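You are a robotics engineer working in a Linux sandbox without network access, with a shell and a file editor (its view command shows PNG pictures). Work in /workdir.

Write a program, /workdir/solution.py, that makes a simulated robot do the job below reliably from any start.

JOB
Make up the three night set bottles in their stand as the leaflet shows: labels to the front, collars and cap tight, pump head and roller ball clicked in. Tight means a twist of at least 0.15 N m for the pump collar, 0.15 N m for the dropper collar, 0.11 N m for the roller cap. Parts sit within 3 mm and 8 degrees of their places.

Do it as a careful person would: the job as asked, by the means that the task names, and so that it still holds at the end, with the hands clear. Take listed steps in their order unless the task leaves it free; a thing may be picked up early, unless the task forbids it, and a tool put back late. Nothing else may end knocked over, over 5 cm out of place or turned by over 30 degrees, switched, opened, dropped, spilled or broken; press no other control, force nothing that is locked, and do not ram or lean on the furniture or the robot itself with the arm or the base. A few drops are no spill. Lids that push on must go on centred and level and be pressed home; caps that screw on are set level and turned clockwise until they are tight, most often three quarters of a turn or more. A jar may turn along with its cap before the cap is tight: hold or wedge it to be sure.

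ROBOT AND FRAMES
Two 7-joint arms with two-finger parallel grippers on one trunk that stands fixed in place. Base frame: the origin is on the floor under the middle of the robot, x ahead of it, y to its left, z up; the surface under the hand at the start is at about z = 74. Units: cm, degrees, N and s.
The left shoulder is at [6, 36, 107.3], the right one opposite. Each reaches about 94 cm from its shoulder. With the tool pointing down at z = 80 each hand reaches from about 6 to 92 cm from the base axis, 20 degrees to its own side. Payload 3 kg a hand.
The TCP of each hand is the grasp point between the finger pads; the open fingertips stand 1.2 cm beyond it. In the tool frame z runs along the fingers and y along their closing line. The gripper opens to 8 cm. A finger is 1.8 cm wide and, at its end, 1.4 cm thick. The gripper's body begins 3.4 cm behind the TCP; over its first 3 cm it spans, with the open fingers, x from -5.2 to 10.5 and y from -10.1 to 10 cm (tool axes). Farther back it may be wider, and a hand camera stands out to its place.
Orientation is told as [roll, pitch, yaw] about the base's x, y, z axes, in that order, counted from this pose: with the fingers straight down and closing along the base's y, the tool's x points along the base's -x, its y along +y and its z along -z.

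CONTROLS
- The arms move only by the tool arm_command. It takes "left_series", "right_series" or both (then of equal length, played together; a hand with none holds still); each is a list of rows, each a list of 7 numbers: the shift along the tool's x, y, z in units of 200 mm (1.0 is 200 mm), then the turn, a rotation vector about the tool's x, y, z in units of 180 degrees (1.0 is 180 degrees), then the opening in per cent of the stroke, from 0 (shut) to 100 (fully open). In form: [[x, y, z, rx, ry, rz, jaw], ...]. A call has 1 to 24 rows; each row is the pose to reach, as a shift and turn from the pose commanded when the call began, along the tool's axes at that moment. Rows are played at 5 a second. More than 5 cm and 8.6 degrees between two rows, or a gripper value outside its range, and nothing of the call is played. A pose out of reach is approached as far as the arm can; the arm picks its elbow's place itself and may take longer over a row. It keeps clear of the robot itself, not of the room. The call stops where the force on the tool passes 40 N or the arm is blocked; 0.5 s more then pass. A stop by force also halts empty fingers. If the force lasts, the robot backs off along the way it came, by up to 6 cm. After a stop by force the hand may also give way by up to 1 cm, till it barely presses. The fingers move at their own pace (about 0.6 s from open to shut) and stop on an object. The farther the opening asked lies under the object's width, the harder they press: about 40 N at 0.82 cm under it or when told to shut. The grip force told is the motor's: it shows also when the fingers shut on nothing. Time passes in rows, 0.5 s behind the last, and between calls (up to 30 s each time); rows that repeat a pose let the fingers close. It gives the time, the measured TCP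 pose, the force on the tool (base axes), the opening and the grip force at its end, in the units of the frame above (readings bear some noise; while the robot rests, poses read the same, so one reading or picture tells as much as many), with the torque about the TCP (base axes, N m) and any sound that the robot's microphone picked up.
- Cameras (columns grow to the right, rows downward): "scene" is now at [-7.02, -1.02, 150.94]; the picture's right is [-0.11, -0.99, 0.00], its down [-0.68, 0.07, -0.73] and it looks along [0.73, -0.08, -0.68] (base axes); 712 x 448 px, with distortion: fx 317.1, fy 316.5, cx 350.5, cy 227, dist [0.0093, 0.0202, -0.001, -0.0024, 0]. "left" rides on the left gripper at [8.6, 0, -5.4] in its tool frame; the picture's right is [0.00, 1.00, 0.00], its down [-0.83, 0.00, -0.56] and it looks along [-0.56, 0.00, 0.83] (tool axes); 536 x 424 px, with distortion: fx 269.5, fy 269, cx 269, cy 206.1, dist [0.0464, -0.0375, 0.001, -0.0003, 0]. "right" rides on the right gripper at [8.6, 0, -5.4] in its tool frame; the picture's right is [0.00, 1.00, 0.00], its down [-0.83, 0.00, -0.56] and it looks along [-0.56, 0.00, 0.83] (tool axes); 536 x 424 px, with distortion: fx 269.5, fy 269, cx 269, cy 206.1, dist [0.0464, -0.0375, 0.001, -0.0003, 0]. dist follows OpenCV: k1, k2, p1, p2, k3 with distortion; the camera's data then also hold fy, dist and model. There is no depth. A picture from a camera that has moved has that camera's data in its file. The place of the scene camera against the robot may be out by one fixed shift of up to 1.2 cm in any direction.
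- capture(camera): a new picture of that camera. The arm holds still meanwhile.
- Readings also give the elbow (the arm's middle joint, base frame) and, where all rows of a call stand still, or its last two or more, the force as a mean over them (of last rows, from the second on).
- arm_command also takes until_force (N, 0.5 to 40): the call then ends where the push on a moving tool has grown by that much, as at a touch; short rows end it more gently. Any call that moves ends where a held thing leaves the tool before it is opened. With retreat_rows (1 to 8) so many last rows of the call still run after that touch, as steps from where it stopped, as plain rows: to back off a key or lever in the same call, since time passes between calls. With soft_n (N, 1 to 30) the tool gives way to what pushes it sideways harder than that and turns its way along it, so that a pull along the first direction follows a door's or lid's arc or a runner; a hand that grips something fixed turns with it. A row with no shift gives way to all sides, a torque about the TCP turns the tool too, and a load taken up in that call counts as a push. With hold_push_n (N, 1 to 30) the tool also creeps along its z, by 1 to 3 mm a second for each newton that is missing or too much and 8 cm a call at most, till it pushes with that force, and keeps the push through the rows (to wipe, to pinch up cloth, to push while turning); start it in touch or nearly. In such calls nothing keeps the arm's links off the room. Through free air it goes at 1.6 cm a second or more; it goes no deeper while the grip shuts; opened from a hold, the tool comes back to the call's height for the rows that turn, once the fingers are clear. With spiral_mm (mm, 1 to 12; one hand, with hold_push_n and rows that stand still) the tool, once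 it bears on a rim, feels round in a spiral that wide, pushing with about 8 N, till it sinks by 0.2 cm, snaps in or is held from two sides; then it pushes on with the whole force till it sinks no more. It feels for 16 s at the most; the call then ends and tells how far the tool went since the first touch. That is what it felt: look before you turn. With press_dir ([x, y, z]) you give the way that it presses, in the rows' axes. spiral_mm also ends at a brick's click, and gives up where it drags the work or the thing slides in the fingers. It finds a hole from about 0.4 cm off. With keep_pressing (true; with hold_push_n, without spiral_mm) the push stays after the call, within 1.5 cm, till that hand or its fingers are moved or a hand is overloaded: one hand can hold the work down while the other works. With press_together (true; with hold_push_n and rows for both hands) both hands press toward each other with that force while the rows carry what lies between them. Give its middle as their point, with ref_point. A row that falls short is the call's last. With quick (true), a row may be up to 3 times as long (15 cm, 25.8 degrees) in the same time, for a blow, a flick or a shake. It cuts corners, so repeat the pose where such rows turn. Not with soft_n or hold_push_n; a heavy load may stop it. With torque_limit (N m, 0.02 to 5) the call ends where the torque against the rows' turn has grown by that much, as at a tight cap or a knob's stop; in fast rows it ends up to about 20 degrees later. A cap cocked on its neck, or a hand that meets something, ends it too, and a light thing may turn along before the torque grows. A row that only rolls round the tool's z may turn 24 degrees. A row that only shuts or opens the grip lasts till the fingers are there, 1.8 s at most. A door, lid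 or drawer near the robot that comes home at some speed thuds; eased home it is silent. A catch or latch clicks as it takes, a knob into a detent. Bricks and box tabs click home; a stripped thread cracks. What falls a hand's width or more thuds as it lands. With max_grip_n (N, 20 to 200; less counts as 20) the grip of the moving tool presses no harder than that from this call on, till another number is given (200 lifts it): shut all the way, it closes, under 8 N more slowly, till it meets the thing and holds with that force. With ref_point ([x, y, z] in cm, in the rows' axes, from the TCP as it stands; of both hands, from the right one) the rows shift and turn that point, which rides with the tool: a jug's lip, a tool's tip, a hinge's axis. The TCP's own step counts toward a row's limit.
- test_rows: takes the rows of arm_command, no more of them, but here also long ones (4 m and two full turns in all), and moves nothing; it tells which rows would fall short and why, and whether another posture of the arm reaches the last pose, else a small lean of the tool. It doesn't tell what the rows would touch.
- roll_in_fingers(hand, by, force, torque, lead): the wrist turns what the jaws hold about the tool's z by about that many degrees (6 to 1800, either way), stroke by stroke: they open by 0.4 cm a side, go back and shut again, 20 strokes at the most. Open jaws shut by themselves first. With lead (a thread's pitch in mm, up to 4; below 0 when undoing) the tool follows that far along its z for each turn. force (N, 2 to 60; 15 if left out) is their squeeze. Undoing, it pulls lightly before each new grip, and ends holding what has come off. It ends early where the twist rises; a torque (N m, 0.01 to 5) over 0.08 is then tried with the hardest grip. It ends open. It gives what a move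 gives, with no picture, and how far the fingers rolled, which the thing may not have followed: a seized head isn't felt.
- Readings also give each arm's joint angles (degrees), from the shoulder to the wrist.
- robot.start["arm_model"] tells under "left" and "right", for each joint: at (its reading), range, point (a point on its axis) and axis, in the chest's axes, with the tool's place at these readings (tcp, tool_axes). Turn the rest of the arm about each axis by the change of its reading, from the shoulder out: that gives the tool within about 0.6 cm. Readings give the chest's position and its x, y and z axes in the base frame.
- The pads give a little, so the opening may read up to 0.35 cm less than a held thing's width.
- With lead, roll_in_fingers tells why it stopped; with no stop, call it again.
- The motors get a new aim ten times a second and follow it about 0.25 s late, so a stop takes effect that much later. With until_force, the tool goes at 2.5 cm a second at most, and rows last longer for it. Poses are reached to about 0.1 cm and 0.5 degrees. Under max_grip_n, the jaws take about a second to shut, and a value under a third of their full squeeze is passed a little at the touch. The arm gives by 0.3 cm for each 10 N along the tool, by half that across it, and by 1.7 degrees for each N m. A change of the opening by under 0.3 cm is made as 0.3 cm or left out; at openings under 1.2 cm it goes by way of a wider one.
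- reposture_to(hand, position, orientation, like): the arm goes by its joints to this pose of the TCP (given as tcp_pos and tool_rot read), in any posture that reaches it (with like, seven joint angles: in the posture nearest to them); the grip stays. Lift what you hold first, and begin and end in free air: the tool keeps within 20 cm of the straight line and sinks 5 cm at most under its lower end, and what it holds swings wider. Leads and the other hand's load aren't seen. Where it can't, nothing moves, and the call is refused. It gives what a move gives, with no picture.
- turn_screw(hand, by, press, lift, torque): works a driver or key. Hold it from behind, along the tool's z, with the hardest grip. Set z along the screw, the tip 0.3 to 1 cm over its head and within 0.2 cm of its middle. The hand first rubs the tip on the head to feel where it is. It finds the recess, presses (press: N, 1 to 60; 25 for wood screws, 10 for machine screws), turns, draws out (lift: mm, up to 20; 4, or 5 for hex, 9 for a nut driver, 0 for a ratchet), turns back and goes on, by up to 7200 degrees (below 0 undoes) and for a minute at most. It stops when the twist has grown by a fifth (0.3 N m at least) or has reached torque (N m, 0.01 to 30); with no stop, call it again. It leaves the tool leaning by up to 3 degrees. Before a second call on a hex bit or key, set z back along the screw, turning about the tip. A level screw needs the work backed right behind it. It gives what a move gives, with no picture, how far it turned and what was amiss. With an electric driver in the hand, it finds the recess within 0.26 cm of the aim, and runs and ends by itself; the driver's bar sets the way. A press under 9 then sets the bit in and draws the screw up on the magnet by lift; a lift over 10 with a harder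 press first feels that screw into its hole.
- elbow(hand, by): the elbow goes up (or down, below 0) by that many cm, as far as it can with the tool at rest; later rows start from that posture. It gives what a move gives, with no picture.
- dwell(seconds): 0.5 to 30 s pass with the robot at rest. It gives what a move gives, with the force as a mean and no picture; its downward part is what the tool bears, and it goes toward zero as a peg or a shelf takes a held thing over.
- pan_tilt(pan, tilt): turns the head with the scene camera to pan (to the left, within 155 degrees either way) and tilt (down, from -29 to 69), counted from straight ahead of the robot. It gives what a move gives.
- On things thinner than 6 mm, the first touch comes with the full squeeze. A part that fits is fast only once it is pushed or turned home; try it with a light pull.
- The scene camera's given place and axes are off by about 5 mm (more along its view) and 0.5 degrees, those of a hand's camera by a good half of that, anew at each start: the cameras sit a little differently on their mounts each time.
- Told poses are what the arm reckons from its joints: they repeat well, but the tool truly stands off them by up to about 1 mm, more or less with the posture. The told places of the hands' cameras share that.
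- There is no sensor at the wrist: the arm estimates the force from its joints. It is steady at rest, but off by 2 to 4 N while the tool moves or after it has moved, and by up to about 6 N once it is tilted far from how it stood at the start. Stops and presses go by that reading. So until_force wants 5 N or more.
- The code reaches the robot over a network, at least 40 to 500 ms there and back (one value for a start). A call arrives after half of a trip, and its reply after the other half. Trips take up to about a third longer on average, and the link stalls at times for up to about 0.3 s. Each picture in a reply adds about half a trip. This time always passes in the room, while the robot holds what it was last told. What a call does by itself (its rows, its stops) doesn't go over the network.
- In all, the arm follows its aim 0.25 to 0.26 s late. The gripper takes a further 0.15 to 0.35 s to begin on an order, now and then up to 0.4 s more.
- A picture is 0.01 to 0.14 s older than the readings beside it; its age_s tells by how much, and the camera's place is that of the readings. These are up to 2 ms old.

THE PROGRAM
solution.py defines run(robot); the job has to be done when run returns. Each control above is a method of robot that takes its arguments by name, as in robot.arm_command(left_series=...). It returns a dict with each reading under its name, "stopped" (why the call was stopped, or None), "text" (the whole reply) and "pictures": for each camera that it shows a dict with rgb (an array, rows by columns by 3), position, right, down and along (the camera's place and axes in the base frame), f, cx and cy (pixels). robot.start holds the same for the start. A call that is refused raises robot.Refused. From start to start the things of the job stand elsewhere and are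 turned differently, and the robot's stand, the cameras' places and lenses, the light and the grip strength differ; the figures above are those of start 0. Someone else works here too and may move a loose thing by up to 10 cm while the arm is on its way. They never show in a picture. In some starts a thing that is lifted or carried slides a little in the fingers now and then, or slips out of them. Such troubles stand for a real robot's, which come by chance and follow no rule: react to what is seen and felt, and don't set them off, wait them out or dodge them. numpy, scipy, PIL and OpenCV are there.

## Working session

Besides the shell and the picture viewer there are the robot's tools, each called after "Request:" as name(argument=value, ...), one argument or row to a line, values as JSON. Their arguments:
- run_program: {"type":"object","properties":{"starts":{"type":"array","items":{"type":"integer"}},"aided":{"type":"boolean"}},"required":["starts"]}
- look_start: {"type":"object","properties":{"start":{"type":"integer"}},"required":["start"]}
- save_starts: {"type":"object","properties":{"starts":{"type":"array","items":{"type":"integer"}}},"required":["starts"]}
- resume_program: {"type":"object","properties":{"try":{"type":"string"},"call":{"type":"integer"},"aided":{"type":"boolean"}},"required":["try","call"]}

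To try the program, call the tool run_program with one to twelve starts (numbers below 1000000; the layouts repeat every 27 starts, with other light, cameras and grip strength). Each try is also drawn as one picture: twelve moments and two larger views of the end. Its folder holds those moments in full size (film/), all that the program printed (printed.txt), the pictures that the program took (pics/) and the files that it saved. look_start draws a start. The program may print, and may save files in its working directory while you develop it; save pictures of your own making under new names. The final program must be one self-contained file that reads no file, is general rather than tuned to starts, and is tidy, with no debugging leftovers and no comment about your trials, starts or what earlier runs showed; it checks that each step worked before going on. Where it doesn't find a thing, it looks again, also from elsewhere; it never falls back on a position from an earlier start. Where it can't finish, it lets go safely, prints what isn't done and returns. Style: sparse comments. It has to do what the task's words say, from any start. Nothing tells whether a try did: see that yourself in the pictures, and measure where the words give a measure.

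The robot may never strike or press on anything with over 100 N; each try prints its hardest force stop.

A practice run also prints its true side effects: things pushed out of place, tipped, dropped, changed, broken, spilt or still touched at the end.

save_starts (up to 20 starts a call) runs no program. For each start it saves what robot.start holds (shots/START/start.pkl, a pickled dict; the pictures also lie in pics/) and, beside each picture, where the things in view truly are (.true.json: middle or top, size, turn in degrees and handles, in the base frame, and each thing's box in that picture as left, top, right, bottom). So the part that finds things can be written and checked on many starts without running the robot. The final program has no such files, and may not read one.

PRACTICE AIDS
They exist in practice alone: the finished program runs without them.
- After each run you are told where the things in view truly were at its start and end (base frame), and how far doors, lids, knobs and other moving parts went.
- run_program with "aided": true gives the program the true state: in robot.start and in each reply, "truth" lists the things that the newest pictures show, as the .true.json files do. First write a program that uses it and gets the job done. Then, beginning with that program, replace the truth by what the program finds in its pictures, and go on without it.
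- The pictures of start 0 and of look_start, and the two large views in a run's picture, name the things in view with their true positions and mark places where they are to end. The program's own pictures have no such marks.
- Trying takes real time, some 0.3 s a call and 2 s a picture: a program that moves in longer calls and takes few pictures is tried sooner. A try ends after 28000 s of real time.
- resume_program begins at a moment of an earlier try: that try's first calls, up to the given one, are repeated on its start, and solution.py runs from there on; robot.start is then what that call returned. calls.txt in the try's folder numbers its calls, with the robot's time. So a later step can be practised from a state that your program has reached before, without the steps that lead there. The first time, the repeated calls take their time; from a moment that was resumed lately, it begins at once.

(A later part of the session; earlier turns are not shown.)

```bash
cd /workdir; ls; ls dev runs; wc -l dev/*.py
```

```text
__pycache__
dev
m.png
m2.png
m3.png
pics
runs
shots
solution.py
start0
tab.py
dev:
arm.py
build.sh
calib.py
core.py
data.py
dbg.py
dims.pkl
exp1.py
exp2.py
exp3.py
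exp4.py
exp5.py
exp6.py
exp7.py
fitdims.py
head5.py
lib0.py
lv.py
mont.py
mounts.pkl
off.py
shapes.py
shp.py
sl.sh
t1.py
t10.py
t11.py
t2.py
t3.py
t4.py
t5.py
t6.py
t7.py
t8.py
t9.py

runs:
002_start1
004_start22
005_start12
006_start12
007_start16
007_start19
007_start20
007_start26
008_start16
009_start16
010_start16
011_start13
011_start20
011_start3
012_start3
013_start3
014_start3
015_start3
016_start3
017_start13
018_start3
019_start3
020_start3
021_start3
022_start3
023_start3
024_start3
025_start3
026_start3
027_start3
028_start3
029_start3
030_start3
031_start3
   112 dev/arm.py
    48 dev/calib.py
   281 dev/core.py
    34 dev/data.py
    40 dev/dbg.py
   103 dev/exp1.py
    41 dev/exp2.py
   149 dev/exp3.py
   141 dev/exp4.py
   133 dev/exp5.py
   126 dev/exp6.py
   129 dev/exp7.py
    43 dev/fitdims.py
   117 dev/head5.py
    26 dev/lib0.py
    11 dev/lv.py
    18 dev/mont.py
    33 dev/off.py
    75 dev/shapes.py
    45 dev/shp.py
    13 dev/t1.py
    16 dev/t10.py
    11 dev/t11.py
    32 dev/t2.py
    26 dev/t3.py
    12 dev/t4.py
    41 dev/t5.py
     8 dev/t6.py
    25 dev/t7.py
    16 dev/t8.py
    10 dev/t9.py
  1915 total
```

```bash
cd /workdir/dev; cat core.py shapes.py
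```

```text
import copy
import math

import numpy as np
import cv2
from scipy.spatial.transform import Rotation

UP = np.array([0.0, 0.0, 1.0])
TOOL_DOWN = np.diag([-1.0, 1.0, -1.0])


def turn(rotvec):
    return cv2.Rodrigues(np.radians(np.asarray(rotvec, float)))[0]


def about_z(angle):
    return turn(UP * angle)


def unit(v):
    return v / np.maximum(np.linalg.norm(v, axis=-1, keepdims=True), 1e-9)


def wrap(angle):
    return (angle + 180) % 360 - 180


class Shape:
    """Edges and opaque solids of a thing, in its own frame.

    An edge sample with a radius stands for the silhouette of a rod of that radius."""

    def __init__(self):
        self.points, self.tangents, self.radii = np.zeros((0, 3)), np.zeros((0, 3)), np.zeros(0)
        self.boxes, self.rods = [], []

    def edge(self, points, tangents, radius):
        for r in (radius, -radius) if radius else (0,):
            self.points = np.vstack([self.points, points])
            self.tangents = np.vstack([self.tangents, np.broadcast_to(tangents, points.shape)])
            self.radii = np.r_[self.radii, np.full(len(points), r)]

    def line(self, a, b, radius=0, step=0.2):
        a, b = np.array(a, float), np.array(b, float)
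        n = max(2, int(np.linalg.norm(b - a) / step + 0.37))
        self.edge(a + (b - a) * ((np.arange(n) + 0.5) / n)[:, None], unit(b - a), radius)

    def loop(self, corners, radius=0, step=0.2):
        for a, b in zip(corners, corners[1:] + corners[:1]):
            self.line(a, b, radius, step)

    def ring(self, r, z, radius=0, at=(0, 0), n=32):
        a = np.arange(n) * 2 * np.pi / n
        c, s = np.cos(a), np.sin(a)
        self.edge(np.c_[at[0] + r * c, at[1] + r * s, np.full(n, z)], np.c_[-s, c, 0 * a], radius)

    def rod(self, r, z0, z1, at=(0, 0), rims=(True, True), step=0.15):
        self.line((*at, z0 + 0.05), (*at, z1 - 0.05), r, step)
        for z, drawn in zip((z0, z1), rims):
            if drawn:
                self.ring(r, z, at=at)
        self.rods.append((*at, r, z0, z1))

    def block(self, low, high, r, step=0.25):
        """A box whose edges are rounded by r."""
        low, high = np.array(low, float), np.array(high, float)
        ends = np.array([low + r, high - r])
        for axis in range(3):
            for i, j in ((0, 0), (0, 1), (1, 0), (1, 1)):
                a, b = ends.copy()
                u, v = (axis + 1) % 3, (axis + 2) % 3
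                a[u] = b[u] = ends[i, u]
                a[v] = b[v] = ends[j, v]
                self.line(a, b, r, step)
            lo, hi = ends.copy()
            lo[axis], hi[axis] = low[axis], high[axis]
            self.boxes.append((lo, hi))


def rectangle(x0, x1, y0, y1, z):
    return [(x0, y0, z), (x1, y0, z), (x1, y1, z), (x0, y1, z)]


def front_rectangle(half, y, z0, z1):
    return [(-half, y, z0), (half, y, z0), (half, y, z1), (-half, y, z1)]


class Body:
    def __init__(self, shape, pos, axes):
        self.shape, self.pos, self.axes = shape, np.array(pos, float), np.array(axes, float)

    def world(self, local):
        return self.pos + np.asarray(local, float) @ self.axes.T

    @property
    def yaw(self):
        return math.degrees(math.atan2(self.axes[1, 0], self.axes[0, 0]))

    def outline(self, eye):
        s = self.shape
        points, tangents = self.world(s.points), s.tangents @ self.axes.T
        to_eye = eye - points
        to_eye -= tangents * (to_eye * tangents).sum(1, keepdims=True)
        sine = np.clip(np.abs(s.radii) / np.maximum(np.linalg.norm(to_eye, axis=1), 1e-6), 0, 1)
        to_eye = unit(to_eye)
        side = np.cross(tangents, to_eye) * (s.radii * np.sqrt(1 - sine ** 2))[:, None]
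        return points + side + to_eye * (np.abs(s.radii) * sine)[:, None], tangents

    def hides(self, points, eye, margin):
        """Which points this body, grown by margin, covers as seen from eye."""
        start = (points - self.pos) @ self.axes
        way = (eye - points) @ self.axes
        way[np.abs(way) < 1e-9] = 1e-9
        hidden = np.zeros(len(points), bool)
        for low, high in self.shape.boxes:
            a, b = (low - margin - start) / way, (high + margin - start) / way
            hidden |= np.maximum(np.minimum(a, b).max(1), 0) < np.minimum(np.maximum(a, b).min(1), 1)
        flat = (way[:, :2] ** 2).sum(1)
        for x, y, r, z0, z1 in self.shape.rods:
            offset = start[:, :2] - (x, y)
            mid = -(offset * way[:, :2]).sum(1) / flat
            half = np.sqrt(np.maximum(mid ** 2 - ((offset ** 2).sum(1) - (r + margin) ** 2) / flat, 0))
            a, b = (z0 - margin - start[:, 2]) / way[:, 2], (z1 + margin - start[:, 2]) / way[:, 2]
            enter = np.maximum(np.maximum(mid - half, np.minimum(a, b)), 0)
            hidden |= enter < np.minimum(np.minimum(mid + half, np.maximum(a, b)), 1)
        return hidden


class View:
    """A picture with its camera; mount is the camera's shift (cm) and turn (degrees) in its own axes."""

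    def __init__(self, picture, mount, blockers=()):
        self.rgb = np.ascontiguousarray(picture["rgb"])
        self.told_eye = np.array(picture["position"], float)
        u, _, vt = np.linalg.svd(np.array([picture[k] for k in ("right", "down", "along")], float))
        self.told_axes = u @ vt
        self.focal = np.array([picture["f"], picture.get("fy", picture["f"])], float)
        self.centre = np.array([picture["cx"], picture["cy"]], float)
        self.dist = np.array(picture.get("dist", np.zeros(5)), float)
        self.size = np.array(self.rgb.shape[1::-1])
        self.blockers = list(blockers)
        self.tone = cv2.GaussianBlur(np.sqrt(self.rgb.astype(np.float32) + 10), (0, 0), 0.6)
        self.slopes = {}
        self.mount(mount)

    def mount(self, mount):
        self.eye = self.told_eye + mount[:3] @ self.told_axes
        self.axes = turn(mount[3:]) @ self.told_axes

    def bare(self):
        view = copy.copy(self)
        view.blockers = []
        return view

    def project(self, points):
        p = (points - self.eye) @ self.axes.T
        depth = np.maximum(p[..., 2], 1e-3)
        x, y = np.clip(p[..., 0] / depth, -1.6, 1.6), np.clip(p[..., 1] / depth, -1.2, 1.2)
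        k1, k2, p1, p2, k3 = self.dist
        r2 = x * x + y * y
        gain = 1 + r2 * (k1 + r2 * (k2 + r2 * k3))
        bent = np.stack([x * gain + 2 * p1 * x * y + p2 * (r2 + 2 * x * x),
                         y * gain + 2 * p2 * x * y + p1 * (r2 + 2 * y * y)], -1)
        bent[(p[..., 2] < 1) | (r2 > 2.2)] = 9
        return bent * self.focal + self.centre

    def rays(self, pixels):
        pixels = (np.asarray(pixels, float).reshape(-1, 1, 2) - self.centre) / self.focal
        flat = cv2.undistortPoints(pixels, np.eye(3), self.dist)[:, 0]
        return np.c_[flat, np.ones(len(flat))] @ self.axes

    def on_level(self, pixels, z):
        rays = self.rays(pixels)
        return self.eye + rays * ((z - self.eye[2]) / np.minimum(rays[:, 2:], -1e-3))

    def inside(self, pixels, border=3):
        return ((pixels > border) & (pixels < self.size - 1 - border)).all(-1)

    def sample(self, image, pixels):
        grid = pixels.reshape(len(pixels), -1, 2).astype(np.float32)
        values = cv2.remap(image, grid, None, cv2.INTER_LINEAR, borderMode=cv2.BORDER_REPLICATE)
        return values.reshape(pixels.shape[:-1] + image.shape[2:])

    def edges_of(self, body, others=()):
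        """Indices, pixels and normals of the body's edge samples that are in plain sight."""
        points, tangents = body.outline(self.eye)
        pixels = self.project(points)
        along = (self.project(points + 0.02 * tangents) - pixels) / 0.02
        scale = self.focal[0] / np.linalg.norm(points - self.eye, axis=1)
        seen = self.inside(pixels) & (np.linalg.norm(along, axis=1) > 0.3 * scale)
        seen &= ~body.hides(points, self.eye, -0.012)
        for other in others:
            if other is not body:
                seen &= ~other.hides(points, self.eye, -0.012)
        for blocker in self.blockers:
            if blocker.shape is not body.shape:
                seen &= ~blocker.hides(points, self.eye, 0.1)
        index = np.flatnonzero(seen)
        return index, pixels[index], unit(along[index]) @ np.array([[0, 1.0], [-1, 0]])

    def edge_score(self, body, shifts, blur=1.0, others=(), most=160):
        """How well the body's edges would lie on the picture's at each shift, and how many were tried."""
        if blur not in self.slopes:
            smooth = cv2.GaussianBlur(self.tone, (0, 0), blur)
            gx, gy = (cv2.Sobel(smooth, -1, k, 1 - k, scale=(0.6 + blur) / 8) for k in (1, 0))
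            self.slopes[blur] = np.dstack([(gx * gx - gy * gy).sum(2), (2 * gx * gy).sum(2)])
        index, _, normals = self.edges_of(body, others)
        count = len(index)
        if count < 5:
            return np.zeros(len(shifts)), 0
        some = np.unique(np.linspace(0, count - 1, most).astype(int))
        (nx, ny), points = normals[some].T, body.outline(self.eye)[0][index[some]]
        scores = []
        for part in np.array_split(shifts, len(shifts) // 2000 + 1):
            pixels = self.project(points + part[:, None])
            slope = self.sample(self.slopes[blur], pixels)
            across = np.sqrt(np.maximum(slope[..., 0] * (nx * nx - ny * ny) + slope[..., 1] * 2 * nx * ny, 0))
            scores.append((across / (across + 0.6) * self.inside(pixels)).mean(1))
        return np.concatenate(scores), count

    def nearest_edges(self, pixels, normals, reach):
        """Offset along each normal to the likeliest edge within reach, and that edge's strength."""
        steps = np.arange(-reach - 1.5, reach + 1.6, 0.5)
        line = pixels[:, None] + normals[:, None] * steps[:, None]
        sideways = normals[:, None, ::-1] * (1, -1)
        profile = sum(self.sample(self.tone, line + k * sideways) for k in (-1, 0, 1)) / 3
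        slope = np.linalg.norm(profile[:, 2:] - profile[:, :-2], axis=2)
        left, mid, right = slope[:, :-2], slope[:, 1:-1], slope[:, 2:]
        steps = steps[2:-2]
        score = np.where((mid >= left) & (mid > right), np.minimum(mid, 1.5) * np.exp(-(steps / reach) ** 2), 0)
        pick = np.arange(len(pixels)), score.argmax(1)
        left, mid, right = left[pick], mid[pick], right[pick]
        offset = steps[pick[1]] + 0.25 * (right - left) / np.maximum(2 * mid - left - right, 1e-6)
        return offset, np.where(score[pick] > 0, mid, 0)


def adjust(place, spread, pairs, others=(), reaches=(6, 4, 3, 2, 2, 1.5)):
    """Moves the parameters that place() applies till the bodies' edges lie on those in the views.

    Returns the parameters and the share of the edge samples that were matched."""
    spread = np.asarray(spread, float)
    x = np.zeros(len(spread))
    share = 0.0
    for reach in reaches:
        place(x)
        found = []
        for view, body in pairs:
            index, pixels, normals = view.edges_of(body, others)
            if len(index):
                offset, strength = view.nearest_edges(pixels, normals, reach)
                found.append((view, body, index, pixels, normals, offset, strength))
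        if not found:
            return x, 0.0
        offset = np.concatenate([f[5] for f in found])
        trust = np.clip((np.concatenate([f[6] for f in found]) - 0.15) / 0.5, 0, 1)
        slopes = np.zeros((len(offset), len(x)))
        for k, step in enumerate(np.eye(len(x)) * 1e-3):
            place(x + step)
            slopes[:, k] = np.concatenate([((view.project(body.outline(view.eye)[0][index]) - pixels) * normals).sum(1)
                                           for view, body, index, pixels, normals, _, _ in found]) / 1e-3
        change = np.zeros(len(x))
        for _ in range(6):
            weight = trust / (1 + ((offset - slopes @ change) / (0.3 * reach)) ** 2) ** 2
            change = np.linalg.solve(slopes.T @ (slopes * weight[:, None]) + np.diag(spread ** -2),
                                     slopes.T @ (weight * offset) - x / spread ** 2)
        x = x + change
        share = float(np.mean((np.abs(offset - slopes @ change) < 0.8) * trust))
    place(x)
    return x, share


def grid(spans, step):
    """Shifts within the given half spans, or (low, high) pairs, along three axes."""
    spans = [span if np.ndim(span) else (-span, span) for span in spans]
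    ticks = [np.arange(math.ceil(low / step - 1e-6), math.floor(high / step + 1e-6) + 1) * step for low, high in spans]
    return np.stack(np.meshgrid(*ticks, indexing="ij"), -1).reshape(-1, 3)


def scores_at(pairs, shifts, blur=1.0, others=()):
    tried = [view.edge_score(body, shifts, blur, others) for view, body in pairs]
    return sum(score * count for score, count in tried) / max(sum(count for _, count in tried), 1)


STAND_TOP, STAND_HALF, POCKET_FLOOR, TRAY_FLOOR = 2.8, (10.0, 3.8), 0.8, 0.4
# pocket's place along the stand, half width, shoulder, neck radius, bore radius, height, label (half width, foot, top)
BOTTLES = {"lotion bottle": (-6.4, 1.9, 8.6, 1.2, 0.72, 10.0, (1.52, 2.37, 7.21)),
           "serum bottle": (0.0, 1.6, 6.6, 0.89, 0.57, 8.0, (1.22, 2.39, 6.03)),
           "eye gel bottle": (6.0, 1.3, 5.8, 0.79, 0.52, 7.2, (0.92, 2.37, 5.23))}
# outer radius, height, radius of the hole
CAPS = {"pump collar": (1.6, 1.75, 0.62), "dropper collar": (1.3, 1.8, 0.62), "roller cap": (1.2, 3.15, 0)}


def make_shapes():
    """The things as the leaflet draws them: z up, the front along -y. Inserts count from their seating face."""
    shapes = {}
    s = shapes["stand"] = Shape()
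    hx, hy = STAND_HALF
    s.loop(rectangle(-hx + 0.02, hx - 0.02, -hy, hy, STAND_TOP), step=0.4)
    s.loop(front_rectangle(4.52, -hy, 0.89, 2.31), step=0.4)
    s.boxes.append((np.array([-hx, -hy, 0]), np.array([hx, hy, STAND_TOP])))
    for name, (at, half, shoulder, neck, bore, height, (label, foot, top)) in BOTTLES.items():
        pocket = half + 0.045
        shapes["stand"].loop(rectangle(at - pocket, at + pocket, -pocket, pocket, STAND_TOP))
        s = shapes[name] = Shape()
        s.block((-half + 0.015, -half + 0.015, 0), (half - 0.015, half - 0.015, shoulder), 0.25)
        s.rod(neck, shoulder, height - 0.04, rims=(False, True))
        s.ring(bore, height - 0.04)
        s.loop(front_rectangle(label, -half - 0.005, foot, top))
    for name, (radius, height, hole) in CAPS.items():
        s = shapes[name] = Shape()
        s.rod(radius, 0, height)
        if hole:
            s.ring(hole, height)
    s = shapes["pump stem"] = Shape()
    s.rod(1.14, 0, 0.2)
    s.rod(0.6, 0.2, 1.4, rims=(False, True))
    s.rod(0.28, 1.4, 2.6, rims=(False, True))
    s.rod(0.55, -3.0, 0, rims=(False, False))
    s.rod(0.17, -7.8, -3.5, rims=(False, False))
    s = shapes["pipette"] = Shape()
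    s.rod(0.83, 0, 0.12, rims=(True, False))
    s.rod(0.59, 0.12, 2.6, rims=(False, False))
    s.ring(0.001, 2.6, 0.59, n=8)
    s.rod(0.3, -5.2, 0, rims=(False, False))
    s = shapes["roller ball"] = Shape()
    s.rod(0.755, 0, 0.88)
    s.ring(0.45, 0.88)
    s.rod(0.52, -0.8, 0, rims=(True, False))
    s = shapes["pump head"] = Shape()
    s.rod(0.9, 0, 1.72)
    s.block((-0.35, -2.39, 1.15), (0.35, -0.8, 1.7), 0.08, 0.15)
    s = shapes["pad"] = Shape()
    for x, z, end in ((0.87, 0.85, 1.3), (0.87, -0.65, 0.83), (-0.87, -0.65, 0.83)):
        s.line((x, 0.25, z), (x, end, z), step=0.1)
    s.line((0.87, 0.93, -0.55), (0.87, 0.93, 0.75), step=0.1)
    s.line((0.87, 1.415, -0.45), (0.87, 1.415, 0.75), step=0.1)
    s = shapes["finger"] = Shape()
    for low, high in (((-0.9, -0.03, -0.65), (0.9, 1.4, 0.9)), ((-0.9, 0.9, -1.6), (0.9, 2.1, -0.65)),
                      ((-1.0, 1.3, -2.4), (1.0, 2.8, -1.5)), ((-1.1, 1.4, -5), (1.1, 3.3, -2.3))):
        s.boxes.append((np.array(low), np.array(high)))
    return shapes


SHAPES = make_shapes()


def fit(body, views, shift, tilt=0.0, spin=0.0, others=(), frame=np.eye(3), pivot=(0, 0, 0), reaches=(6, 4, 3, 2, 2, 1.5)):
    """Refines a body's pose; shift (cm) and tilt, spin (degrees) are the doubts along and about the frame's axes."""
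    point, axes = body.world(pivot), body.axes.copy()

    def place(x):
        body.axes = turn(frame @ x[3:]) @ axes
        body.pos = point + frame @ x[:3] - body.axes @ pivot

    spread = np.maximum(np.r_[np.broadcast_to(shift, 3), np.broadcast_to(tilt, 2), spin], 1e-4)
    return adjust(place, spread, [(view, body) for view in views], others, reaches)[1]
```

```bash
cd /workdir/dev; cat arm.py calib.py dbg.py head5.py
```

```text
class Trouble(Exception):
    pass


def tool_axes(yaw=0.0, pitch=0.0):
    return about_z(yaw) @ turn([0, pitch, 0]) @ TOOL_DOWN


def rotvec(matrix):
    return Rotation.from_matrix(matrix).as_rotvec(degrees=True)


class Arm:
    def __init__(self, robot, readings, side):
        self.robot, self.readings, self.side = robot, readings, side
        self.sign = 1 if side == "left" else -1
        self.opening = 8.0
        self.mount = np.zeros(6)
        picture = robot.start["pictures"].get(side)
        self.eye_in_tool = (picture["position"] - self.pos) @ self.axes if picture else np.array([8.6, 0, -5.4])

    pos = property(lambda self: np.array(self.readings[self.side + "_tcp_pos"], float))
    force = property(lambda self: np.array(self.readings[self.side + "_ft_force"], float))
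    gap = property(lambda self: self.readings[self.side + "_finger_gap"])

    @property
    def axes(self):
        return Rotation.from_euler("xyz", self.readings[self.side + "_tool_rot"], degrees=True).as_matrix() @ TOOL_DOWN

    @property
    def yaw(self):
        return self.wrist_yaw(self.pos, self.axes)

    def middle_yaw(self, pos):
        return math.degrees(math.atan2(pos[1] - 36 * self.sign, pos[0] - 6)) - 45 * self.sign

    def wrist_yaw(self, pos, axes):
        """The tool's yaw, counted the way round that the wrist can get there."""
        middle = self.middle_yaw(pos)
        return middle + wrap(math.degrees(math.atan2(-axes[0, 1], axes[1, 1])) - middle)

    def call(self, control, **arguments):
        reply = getattr(self.robot, control)(**arguments)
        self.readings.update(reply)
        return reply

    def play(self, steps, **options):
        """Plays (shift, turn) steps given in base axes, counted from the present pose."""
        axes = self.axes
        rows = [[*map(float, np.asarray(shift) @ axes / 20), *map(float, np.asarray(spin) @ axes / 180),
                 float(np.clip(self.opening / 0.08, 0, 100))] for shift, spin in steps]
        return self.call("arm_command", **{self.side + "_series": rows}, **options)

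    def stay(self, rows=2, **options):
        return self.play([(np.zeros(3), np.zeros(3))] * rows, **options)

    def shift(self, shift, step=1.0, **options):
        shift = np.asarray(shift, float)
        n = int(np.clip(math.ceil(np.linalg.norm(shift) / step), 1, 24))
        return self.play([(shift * (i + 1) / n, np.zeros(3)) for i in range(n)], **options)

    def move(self, pos, axes=None, step=4.0, **options):
        pos = np.asarray(pos, float)
        axes = self.axes if axes is None else axes
        shift, spin = pos - self.pos, rotvec(axes @ self.axes.T)
        swing = self.wrist_yaw(pos, axes) - self.yaw
        n = math.ceil(max(np.linalg.norm(shift) / step, max(np.linalg.norm(spin), abs(swing)) / 7.5) * 1.3 + 0.01)
        if n > 24:
            self.move(self.pos + shift / 2, about_z(swing / 2) @ self.axes, step, **options)
            return self.move(pos, axes, step, **options)
        t = np.arange(1, n + 1) / n
        t = t - 0.3 * np.sin(2 * np.pi * t) / (2 * np.pi)
        reply = self.play([(shift * k, spin * k) for k in t], **options)
        if reply["stopped"] and not options:
            raise Trouble(f"the {self.side} arm was stopped: {reply['stopped']}")
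        return reply

    def settle(self, pos, axes, point=(0, 0, 0), within=0.03):
        """Hops till a point of the tool stands where the pose wants it; the arm ignores smaller steps."""
        goal = pos + axes @ point
        for attempt in range(8):
            miss, spin = goal - self.pos - self.axes @ point, rotvec(axes @ self.axes.T)
            askew = np.linalg.norm(spin) > 0.5 and attempt < 3
            if np.linalg.norm(miss[:2]) < within + 0.003 * attempt and abs(miss[2]) < 0.12 and not askew:
                break
            spin = spin * askew
            shift = miss * (0.7 if np.linalg.norm(miss) < 0.15 else 1) - np.cross(np.radians(spin), self.axes @ point)
            self.play([(shift + 0.25 * UP, spin + UP * askew), (shift, spin)])

    def open(self, gap):
        self.opening = min(gap, 8.0)
        self.stay(3)

    def grip(self, force):
        self.opening = 0.0
        self.stay(4, max_grip_n=force)

    def fingers(self, shape):
        return [Body(SHAPES[shape], self.pos + self.axes[:, 1] * k * self.gap / 2, self.axes * (1, k, 1)) for k in (1, -1)]

    def look(self):
        picture = self.call("capture", camera=self.side)["pictures"][self.side]
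        view = View(dict(picture, position=self.pos + self.axes @ self.eye_in_tool), self.mount, self.fingers("finger"))
        view.pads = self.fingers("pad")
        return view

    def look_at(self, point, distance, yaw=0.0, pitch=0.0):
        axes = tool_axes(yaw, pitch)
        self.move(point - axes @ (np.array([-0.45, 0, 0.893]) * distance + self.eye_in_tool), axes)
        return self.look()


def snap(body, views, spans, step, turns=((0, 0, 0),), others=(), frame=np.eye(3), pivot=(0, 0, 0)):
    """Moves the body to the best of a grid of shifts and turns, given in the frame's axes."""
    point, shifts, best = body.world(pivot), grid(spans, step) @ frame.T, (-1, None, None)
    pixel = np.linalg.norm(point - views[0].eye) / views[0].focal[0]
    blur = float(np.clip(round(step / pixel) / 2, 1, 4))
    for spin in turns:
        axes = turn(frame @ spin) @ body.axes
        trial = Body(body.shape, point - axes @ pivot, axes)
        scores = scores_at([(view, trial) for view in views], shifts, blur, [o for o in others if o is not body])
        if scores.max() > best[0]:
            best = scores.max(), trial.pos + shifts[scores.argmax()], axes
    score, body.pos, body.axes = best
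    return score


def spins(span, step):
    return [(0, 0, angle) for angle in np.arange(-span, span + 1e-6, step)]


def calibrate_on_pads(arm, view):
    """Finds where the camera really sits from the open fingers in its picture."""
    bare = view.bare()
    bare.mount(np.zeros(6))
    shifts = grid((0.9, 0.9, 1.1), 0.06)
    scores = scores_at([(bare, pad) for pad in view.pads], -shifts @ bare.axes, 1.0)
    start = np.r_[shifts[scores.argmax()], 0, 0, 0]
    x, share = adjust(lambda x: bare.mount(start + np.r_[x, 0, 0, 0]), [0.3] * 3, [(bare, pad) for pad in view.pads], (), (3, 2, 2, 1.5))
    arm.mount = start + np.r_[x, 0, 0, 0]
    view.mount(arm.mount)
    return share


def calibrate_on_stand(arm, views, stand, others=()):
    """Refines the camera's mount and the stand's pose together, from views round the stand."""
    bare = [view.bare() for view in views]
    pos, axes, start = stand.pos.copy(), stand.axes.copy(), arm.mount.copy()

    def place(x):
        for view in views + bare:
            view.mount(start + x[:6])
        stand.pos, stand.axes = pos + x[6:9], about_z(x[9]) @ axes

    pairs = [(view, stand) for view in views] + [(view, pad) for view in bare for pad in view.pads]
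    x, share = adjust(place, [0.3] * 3 + [0.4] * 3 + [0.5] * 3 + [3], pairs, others, (6, 4, 4, 3, 3, 2, 2, 1.5))
    arm.mount = start + x[:6]
    return share


import pickle as _pk
np.set_printoptions(suppress=True, linewidth=200, precision=3)
_LOG = open("log.txt", "w")
_N = [0]
_TR = {}
NAMES={'bottle stand':'stand','dropper pipette':'pipette'}
def log(*a):
    print(f"[{_N[0]}]", *a, file=_LOG, flush=True)
_call = Arm.call
def _dcall(self, control, **k):
    r = _call(self, control, **k); _N[0] += 1
    t = r.get("truth")
    if t:
        for x in (t if isinstance(t, list) else t["things"]): _TR[NAMES.get(x["name"], x["name"])] = x
    opts = {a: b for a, b in k.items() if not a.endswith("_series")}
    extra = [l for l in r["text"].split("\n") if not l.startswith(("t:", "left_", "right_", "chest", "head pan", "left joints", "right joints", "pictures"))]
    if control != "capture":
        log(f"  {r['t']:.0f}s {self.side[0]} {control[:4]}{len(k.get(self.side + '_series', []))} {opts or ''} p{self.pos} r{r[self.side + '_tool_rot']} F{r[self.side + '_ft_force']} Tz{r[self.side + '_ft_torque'][2]} g{self.gap}/{r[self.side + '_grasp_force']}", *extra)
    else:
        p = r["pictures"][k["camera"]]
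        _pk.dump((dict(p, rgb=cv2.imencode(".png", p["rgb"])[1]), {a: b for a, b in self.readings.items() if a not in ("pictures", "text", "arm_model")}, self.side, self.mount, self.eye_in_tool), open(f"v{_N[0]:04d}.pkl", "wb"))
        log("  capture", k["camera"])
    return r
Arm.call = _dcall
def truth_body(name):
    t = _TR[name]; p = np.array(t["centre"], float); p[2] = t["foot_top_z"][0]; R = about_z(t["yaw"])
    if name == "pump head": p += R @ [0, .75, 0]
    p[2] += {"pump stem": 7.8, "pipette": 6.0, "roller ball": .8}.get(name, 0)
    return Body(SHAPES[name], p, R)
def seed_truth(robot):
    t = robot.start.get("truth") or []
    for x in (t if isinstance(t, list) else t["things"]): _TR[NAMES.get(x["name"], x["name"])] = x
def guard(f):
    def run(robot):
        try: f(robot)
        except Exception as e:
            import traceback; log(traceback.format_exc()); print("CRASH", repr(e)[:200])
    return run
TR0 = {'stand': {'name': 'bottle stand', 'centre': [72.9, 4.2, 75.4], 'size': [20.0, 7.6, 2.8], 'yaw': -94.0, 'tilt': 0, 'foot_top_z': [74.0, 76.8], 'box': [18, 232, 171, 285]}, 'lotion bottle': {'name': 'lotion bottle', 'centre': [76.0, 34.5, 79.4], 'size': [3.8, 3.8, 10.0], 'yaw': -76.0, 'tilt': 0, 'foot_top_z': [74.4, 84.4], 'box': [279, 258, 311, 326]}, 'serum bottle': {'name': 'serum bottle', 'centre': [77.2, -14.7, 78.4], 'size': [3.2, 3.2, 8.0], 'yaw': -104.0, 'tilt': 0, 'foot_top_z': [74.4, 82.4], 'box': [-22, 265, 14, 314]}, 'eye gel bottle': {'name': 'eye gel bottle', 'centre': [76.0, 24.0, 78.0], 'size': [2.6, 2.6, 7.2], 'yaw': -102.0, 'tilt': 0, 'foot_top_z': [74.4, 81.6], 'box': [216, 262, 238, 307]}, 'pump stem': {'name': 'pump stem', 'centre': [76.5, 41.0, 79.8], 'size': [2.3, 2.3, 10.4], 'yaw': -90.0, 'tilt': 0, 'foot_top_z': [74.6, 85.0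], 'box': [333, 306, 349, 329]}, 'pipette': {'name': 'dropper pipette', 'centre': [79.5, -31.5, 79.2], 'size': [1.7, 1.7, 9.2], 'yaw': -84.0, 'tilt': 0, 'foot_top_z': [74.6, 83.8]}, 'pump collar': {'name': 'pump collar', 'centre': [69.0, 37.0, 75.3], 'size': [3.2, 3.2, 1.8], 'yaw': -90.0, 'tilt': 0, 'foot_top_z': [74.4, 76.2], 'box': [299, 227, 322, 250]}, 'pump head': {'name': 'pump head', 'centre': [69.2, 27.8, 75.3], 'size': [1.8, 3.3, 1.8], 'yaw': -20.0, 'tilt': 0, 'foot_top_z': [74.4, 76.2], 'box': [239, 233, 260, 249]}, 'dropper collar': {'name': 'dropper collar', 'centre': [70.6, -18.9, 75.3], 'size': [2.6, 2.6, 1.8], 'yaw': -84.0, 'tilt': 0, 'foot_top_z': [74.4, 76.2]}, 'roller ball': {'name': 'roller ball', 'centre': [72.6, -32.3, 75.7], 'size': [1.5, 1.5, 2.2], 'yaw': -84.0, 'tilt': 0, 'foot_top_z': [74.6, 76.8]}, 'roller cap': {'name': 'roller cap', 'centre': [75.2, -24.5, 76.0], 'size': [2.4, 2.4, 3.2], 'yaw': -84.0, 'tilt': 0, 'foot_top_z': [74.4, 77.6]}, 'left serum tray': {'name': 'left serum tray', 'centre': [73.0, 31.5, 78.2], 'size': [27.0, 16.0, 8.4], 'yaw': -90.0, 'tilt': 0, 'foot_top_z': [74.0, 82.4], 'box': [181, 213, 368, 310]}, 'right serum tray': {'name': 'right serum tray', 'centre': [75.0, -22.5, 77.3], 'size': [27.0, 16.0, 6.6], 'yaw': -84.0, 'tilt': 0, 'foot_top_z': [74.0, 80.6], 'box': [-23, 219, 48, 298]}}
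EYES = np.array([8.61, -0.00999999999999801, -5.349999999999994]), np.array([8.629999999999995, 0.14000000000000057, -5.430000000000007])


@guard
def run(robot):
    seed_truth(robot)
    readings = dict(robot.start)
    L, R = Arm(robot, readings, "left"), Arm(robot, readings, "right")
    def home(a):
        a.move([*a.pos[:2], max(a.pos[2], 97)]); a.opening = 8; a.move([50, 42 * a.sign, 102], tool_axes())
    _TR.update(TR0); seed_truth(robot)
    R.mount = np.array([-0.238, -0.24, 0.147, -0.035, -0.379, 0.246]); L.mount = np.array([0.023, 0.031, -0.457, 0.149, 0.103, -0.105])
    L.eye_in_tool, R.eye_in_tool = EYES
    stand = {R: Body(SHAPES["stand"], [72.921, 4.227, 73.98], about_z(-94.236)), L: Body(SHAPES["stand"], [72.92, 4.178, 74.012], about_z(-94.346))}
    level = {R: -.02, L: .012}
    placed = {n: Body(SHAPES[n], stand[L].world((v[0], 0, .8)), stand[L].axes) for n, v in BOTTLES.items()}
    def T(*names):
        for n in names: t = _TR[n]; log("TRUE", n, t["centre"], t["foot_top_z"], t["yaw"], t.get("tilt"), {k: v for k, v in t.items() if k not in ("name", "centre", "size", "foot_top_z", "yaw", "tilt", "box")})

    def views(a, c, yaw, floor):
        d = max(16, (floor - c[2] + 5.4) / .893)
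        a.move([*a.pos[:2], max(a.pos[2], 95)])
        return [a.look_at(c, d, yaw + (60 if yaw < -5 else -60)), a.look_at(c, d, yaw)]

    def pick(a, name, height, yaw, width, force, rnd=True):
        b = truth_body(name); b.pos[2] += level[a]
        a.opening = 8
        others = []
        if name in ("pump stem", "pipette", "roller ball"):
            t = Shape(); t.rods.append((0, 0, {"pump stem": .95, "pipette": .8, "roller ball": .95}[name], -9, -.02)); others = [Body(t, b.pos, np.eye(3))]
        vs = views(a, b.world((0, 0, height)), yaw, 89.5)
        p0 = b.pos.copy()
        snap(b, vs, (.5, .5, 0), .05, others=others)
        sh = fit(b, vs, (.3, .3, .05), 0, 0 if rnd else 3, others, reaches=(3, 2, 2, 1.5))
        log("PICK", name, "share", sh, b.pos, "d", b.pos - p0, b.yaw)
        axes = tool_axes(yaw if rnd else yaw + wrap(b.yaw - _TR[name]["yaw"])); p = b.world((0, 0, height))
        a.opening = width + 1.4
        a.move([p[0], p[1], a.pos[2]], axes); a.move(p + UP * .3, axes, 2.5); a.settle(p, axes, within=.06)
        a.grip(force)
        hp, ha = (b.pos - a.pos) @ a.axes, a.axes.T @ b.axes
        log("grasp", hp); hp[1] = 0
        a.shift([0, 0, 2], .5); a.move([*p[:2], 97], step=3)
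        return name, hp, ha

    def world(a, held):
        return Body(SHAPES[held[0]], a.pos + a.axes @ held[1], a.axes @ held[2])

    def in_hand(a, held, v):
        name, hp, ha = held
        h = world(a, held); pivot = -hp @ ha
        sc = snap(h, [v], (.12, 0, (-.3, 1.5)), .06, [(0, k, 0) for k in (-6, -3, 0, 3, 6)], frame=a.axes, pivot=pivot)
        sh = fit(h, [v], (.1, .03, .2), (.3, 3), .3, frame=a.axes, pivot=pivot, reaches=(3, 2, 2, 1.5))
        hp2, ha2 = (h.pos - a.pos) @ a.axes, a.axes.T @ h.axes
        d = a.axes.T @ (h.world(pivot) - a.pos)
        log("HELD", name, "moved", d, rotvec(ha2 @ ha.T).round(1), "score", round(sc, 2), round(sh, 2), "gap", a.gap)
        return (name, hp2, ha2) if abs(d[2]) > .3 else held

    def hover(a, held, pos, yaw, lead, lift=.25):
        def goal():
            w = world(a, held)
            A = about_z(yaw) @ about_z(-w.yaw) @ w.axes
            A = about_z(yaw) @ held[2].T
            return pos - A @ (held[1] + held[2] @ lead), A
        P, A = goal()
        a.move([P[0], P[1], max(a.pos[2], P[2] + 3)], A, 3); a.move(P + UP * 2.5, A, 2)
        held = in_hand(a, held, a.look())
        P, A = goal(); P = P + UP * lift
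        a.move(P + UP * .25, A, 1); a.settle(P, A, held[1] + held[2] @ lead)
        log("hover miss", world(a, held).world(lead) - pos)
        return held

    def measure(a, name, yaw, floor=93):
        b = placed[name]; s = stand[a]; H = BOTTLES[name][5]
        a.opening = 8
        vs = views(a, b.world((0, 0, H - 1)), yaw, floor)
        b.pos = s.world((BOTTLES[name][0], 0, POCKET_FLOOR)); b.axes = s.axes.copy()
        sh = fit(b, vs, (.05, .05, .1), 1, 1, [s] + list(placed.values()), reaches=(4, 3, 2, 2, 1.5))
        log("BOTTLE", name, (b.pos - s.pos) @ s.axes, "mouth", (b.world((0, 0, H)) - s.pos) @ s.axes, sh); T(name)
        return b.world((0, 0, H))

    def down(a, held, goal_z, push=8, spiral=3):
        left = lambda: world(a, held).pos[2] - goal_z
        if left() > 2.5: a.shift([0, 0, 1.5 - left()], .3, until_force=6)
        r = a.shift([0, 0, -min(left() + .4, 2.4)], .1, until_force=6); log("DOWN", held[0], "left", round(left(), 2))
        if not r["stopped"]: r = a.shift([0, 0, -max(left(), 0) - .4], .1, until_force=6); log("DOWN", held[0], "left", round(left(), 2))
        if left() > .25:
            a.look(); T(held[0])
            a.stay(2, hold_push_n=push, spiral_mm=spiral); log("SPIRAL", held[0], "left", round(left(), 2))
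            r = a.shift([0, 0, -min(max(left(), 0) + .4, 2.4)], .1, until_force=6); log("DOWN", held[0], "left", round(left(), 2))
        a.look(); T(held[0])

    def leave(a, name, width):
        a.open(width + .8); a.shift([0, 0, 4], 1); a.look(); T(name)

    def put_bottle(a, name, yaw_off, depth):
        at, half, sh, neck, bore, H, _ = BOTTLES[name]
        held = pick(a, name, sh - depth, _TR[name]["yaw"] + 90 + yaw_off, 2 * half, 30, False)
        s = stand[a]
        held = hover(a, held, s.world((at, 0, STAND_TOP)), s.yaw, np.zeros(3))
        down(a, held, s.pos[2] + POCKET_FLOOR); leave(a, name, 2 * half)
        placed[name] = world(a, held)

    def insert(a, name, mouth, height, width, lead, yaw, goal, force=20, pickyaw=0, **k):
        for _ in range(3):
            try: held = pick(a, name, height, pickyaw, width, force, name != "pump head"); break
            except Trouble as e: log("SLIP", e); a.open(8); a.look(); T(name)
        w = world(a, held)
        held = hover(a, held, mouth, w.yaw + yaw - a.yaw if name != "pump head" else yaw, np.array([0, 0, -lead]))
        down(a, held, goal, **k)
        return held

    def roll(a, name, by, torque, n=3):
        for i in range(n):
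            r = a.call("roll_in_fingers", hand=a.side, by=by, force=15, torque=torque, lead=3); a.opening = a.gap; a.look(); T(name)
            if "stopped:" in r["text"]: break
```

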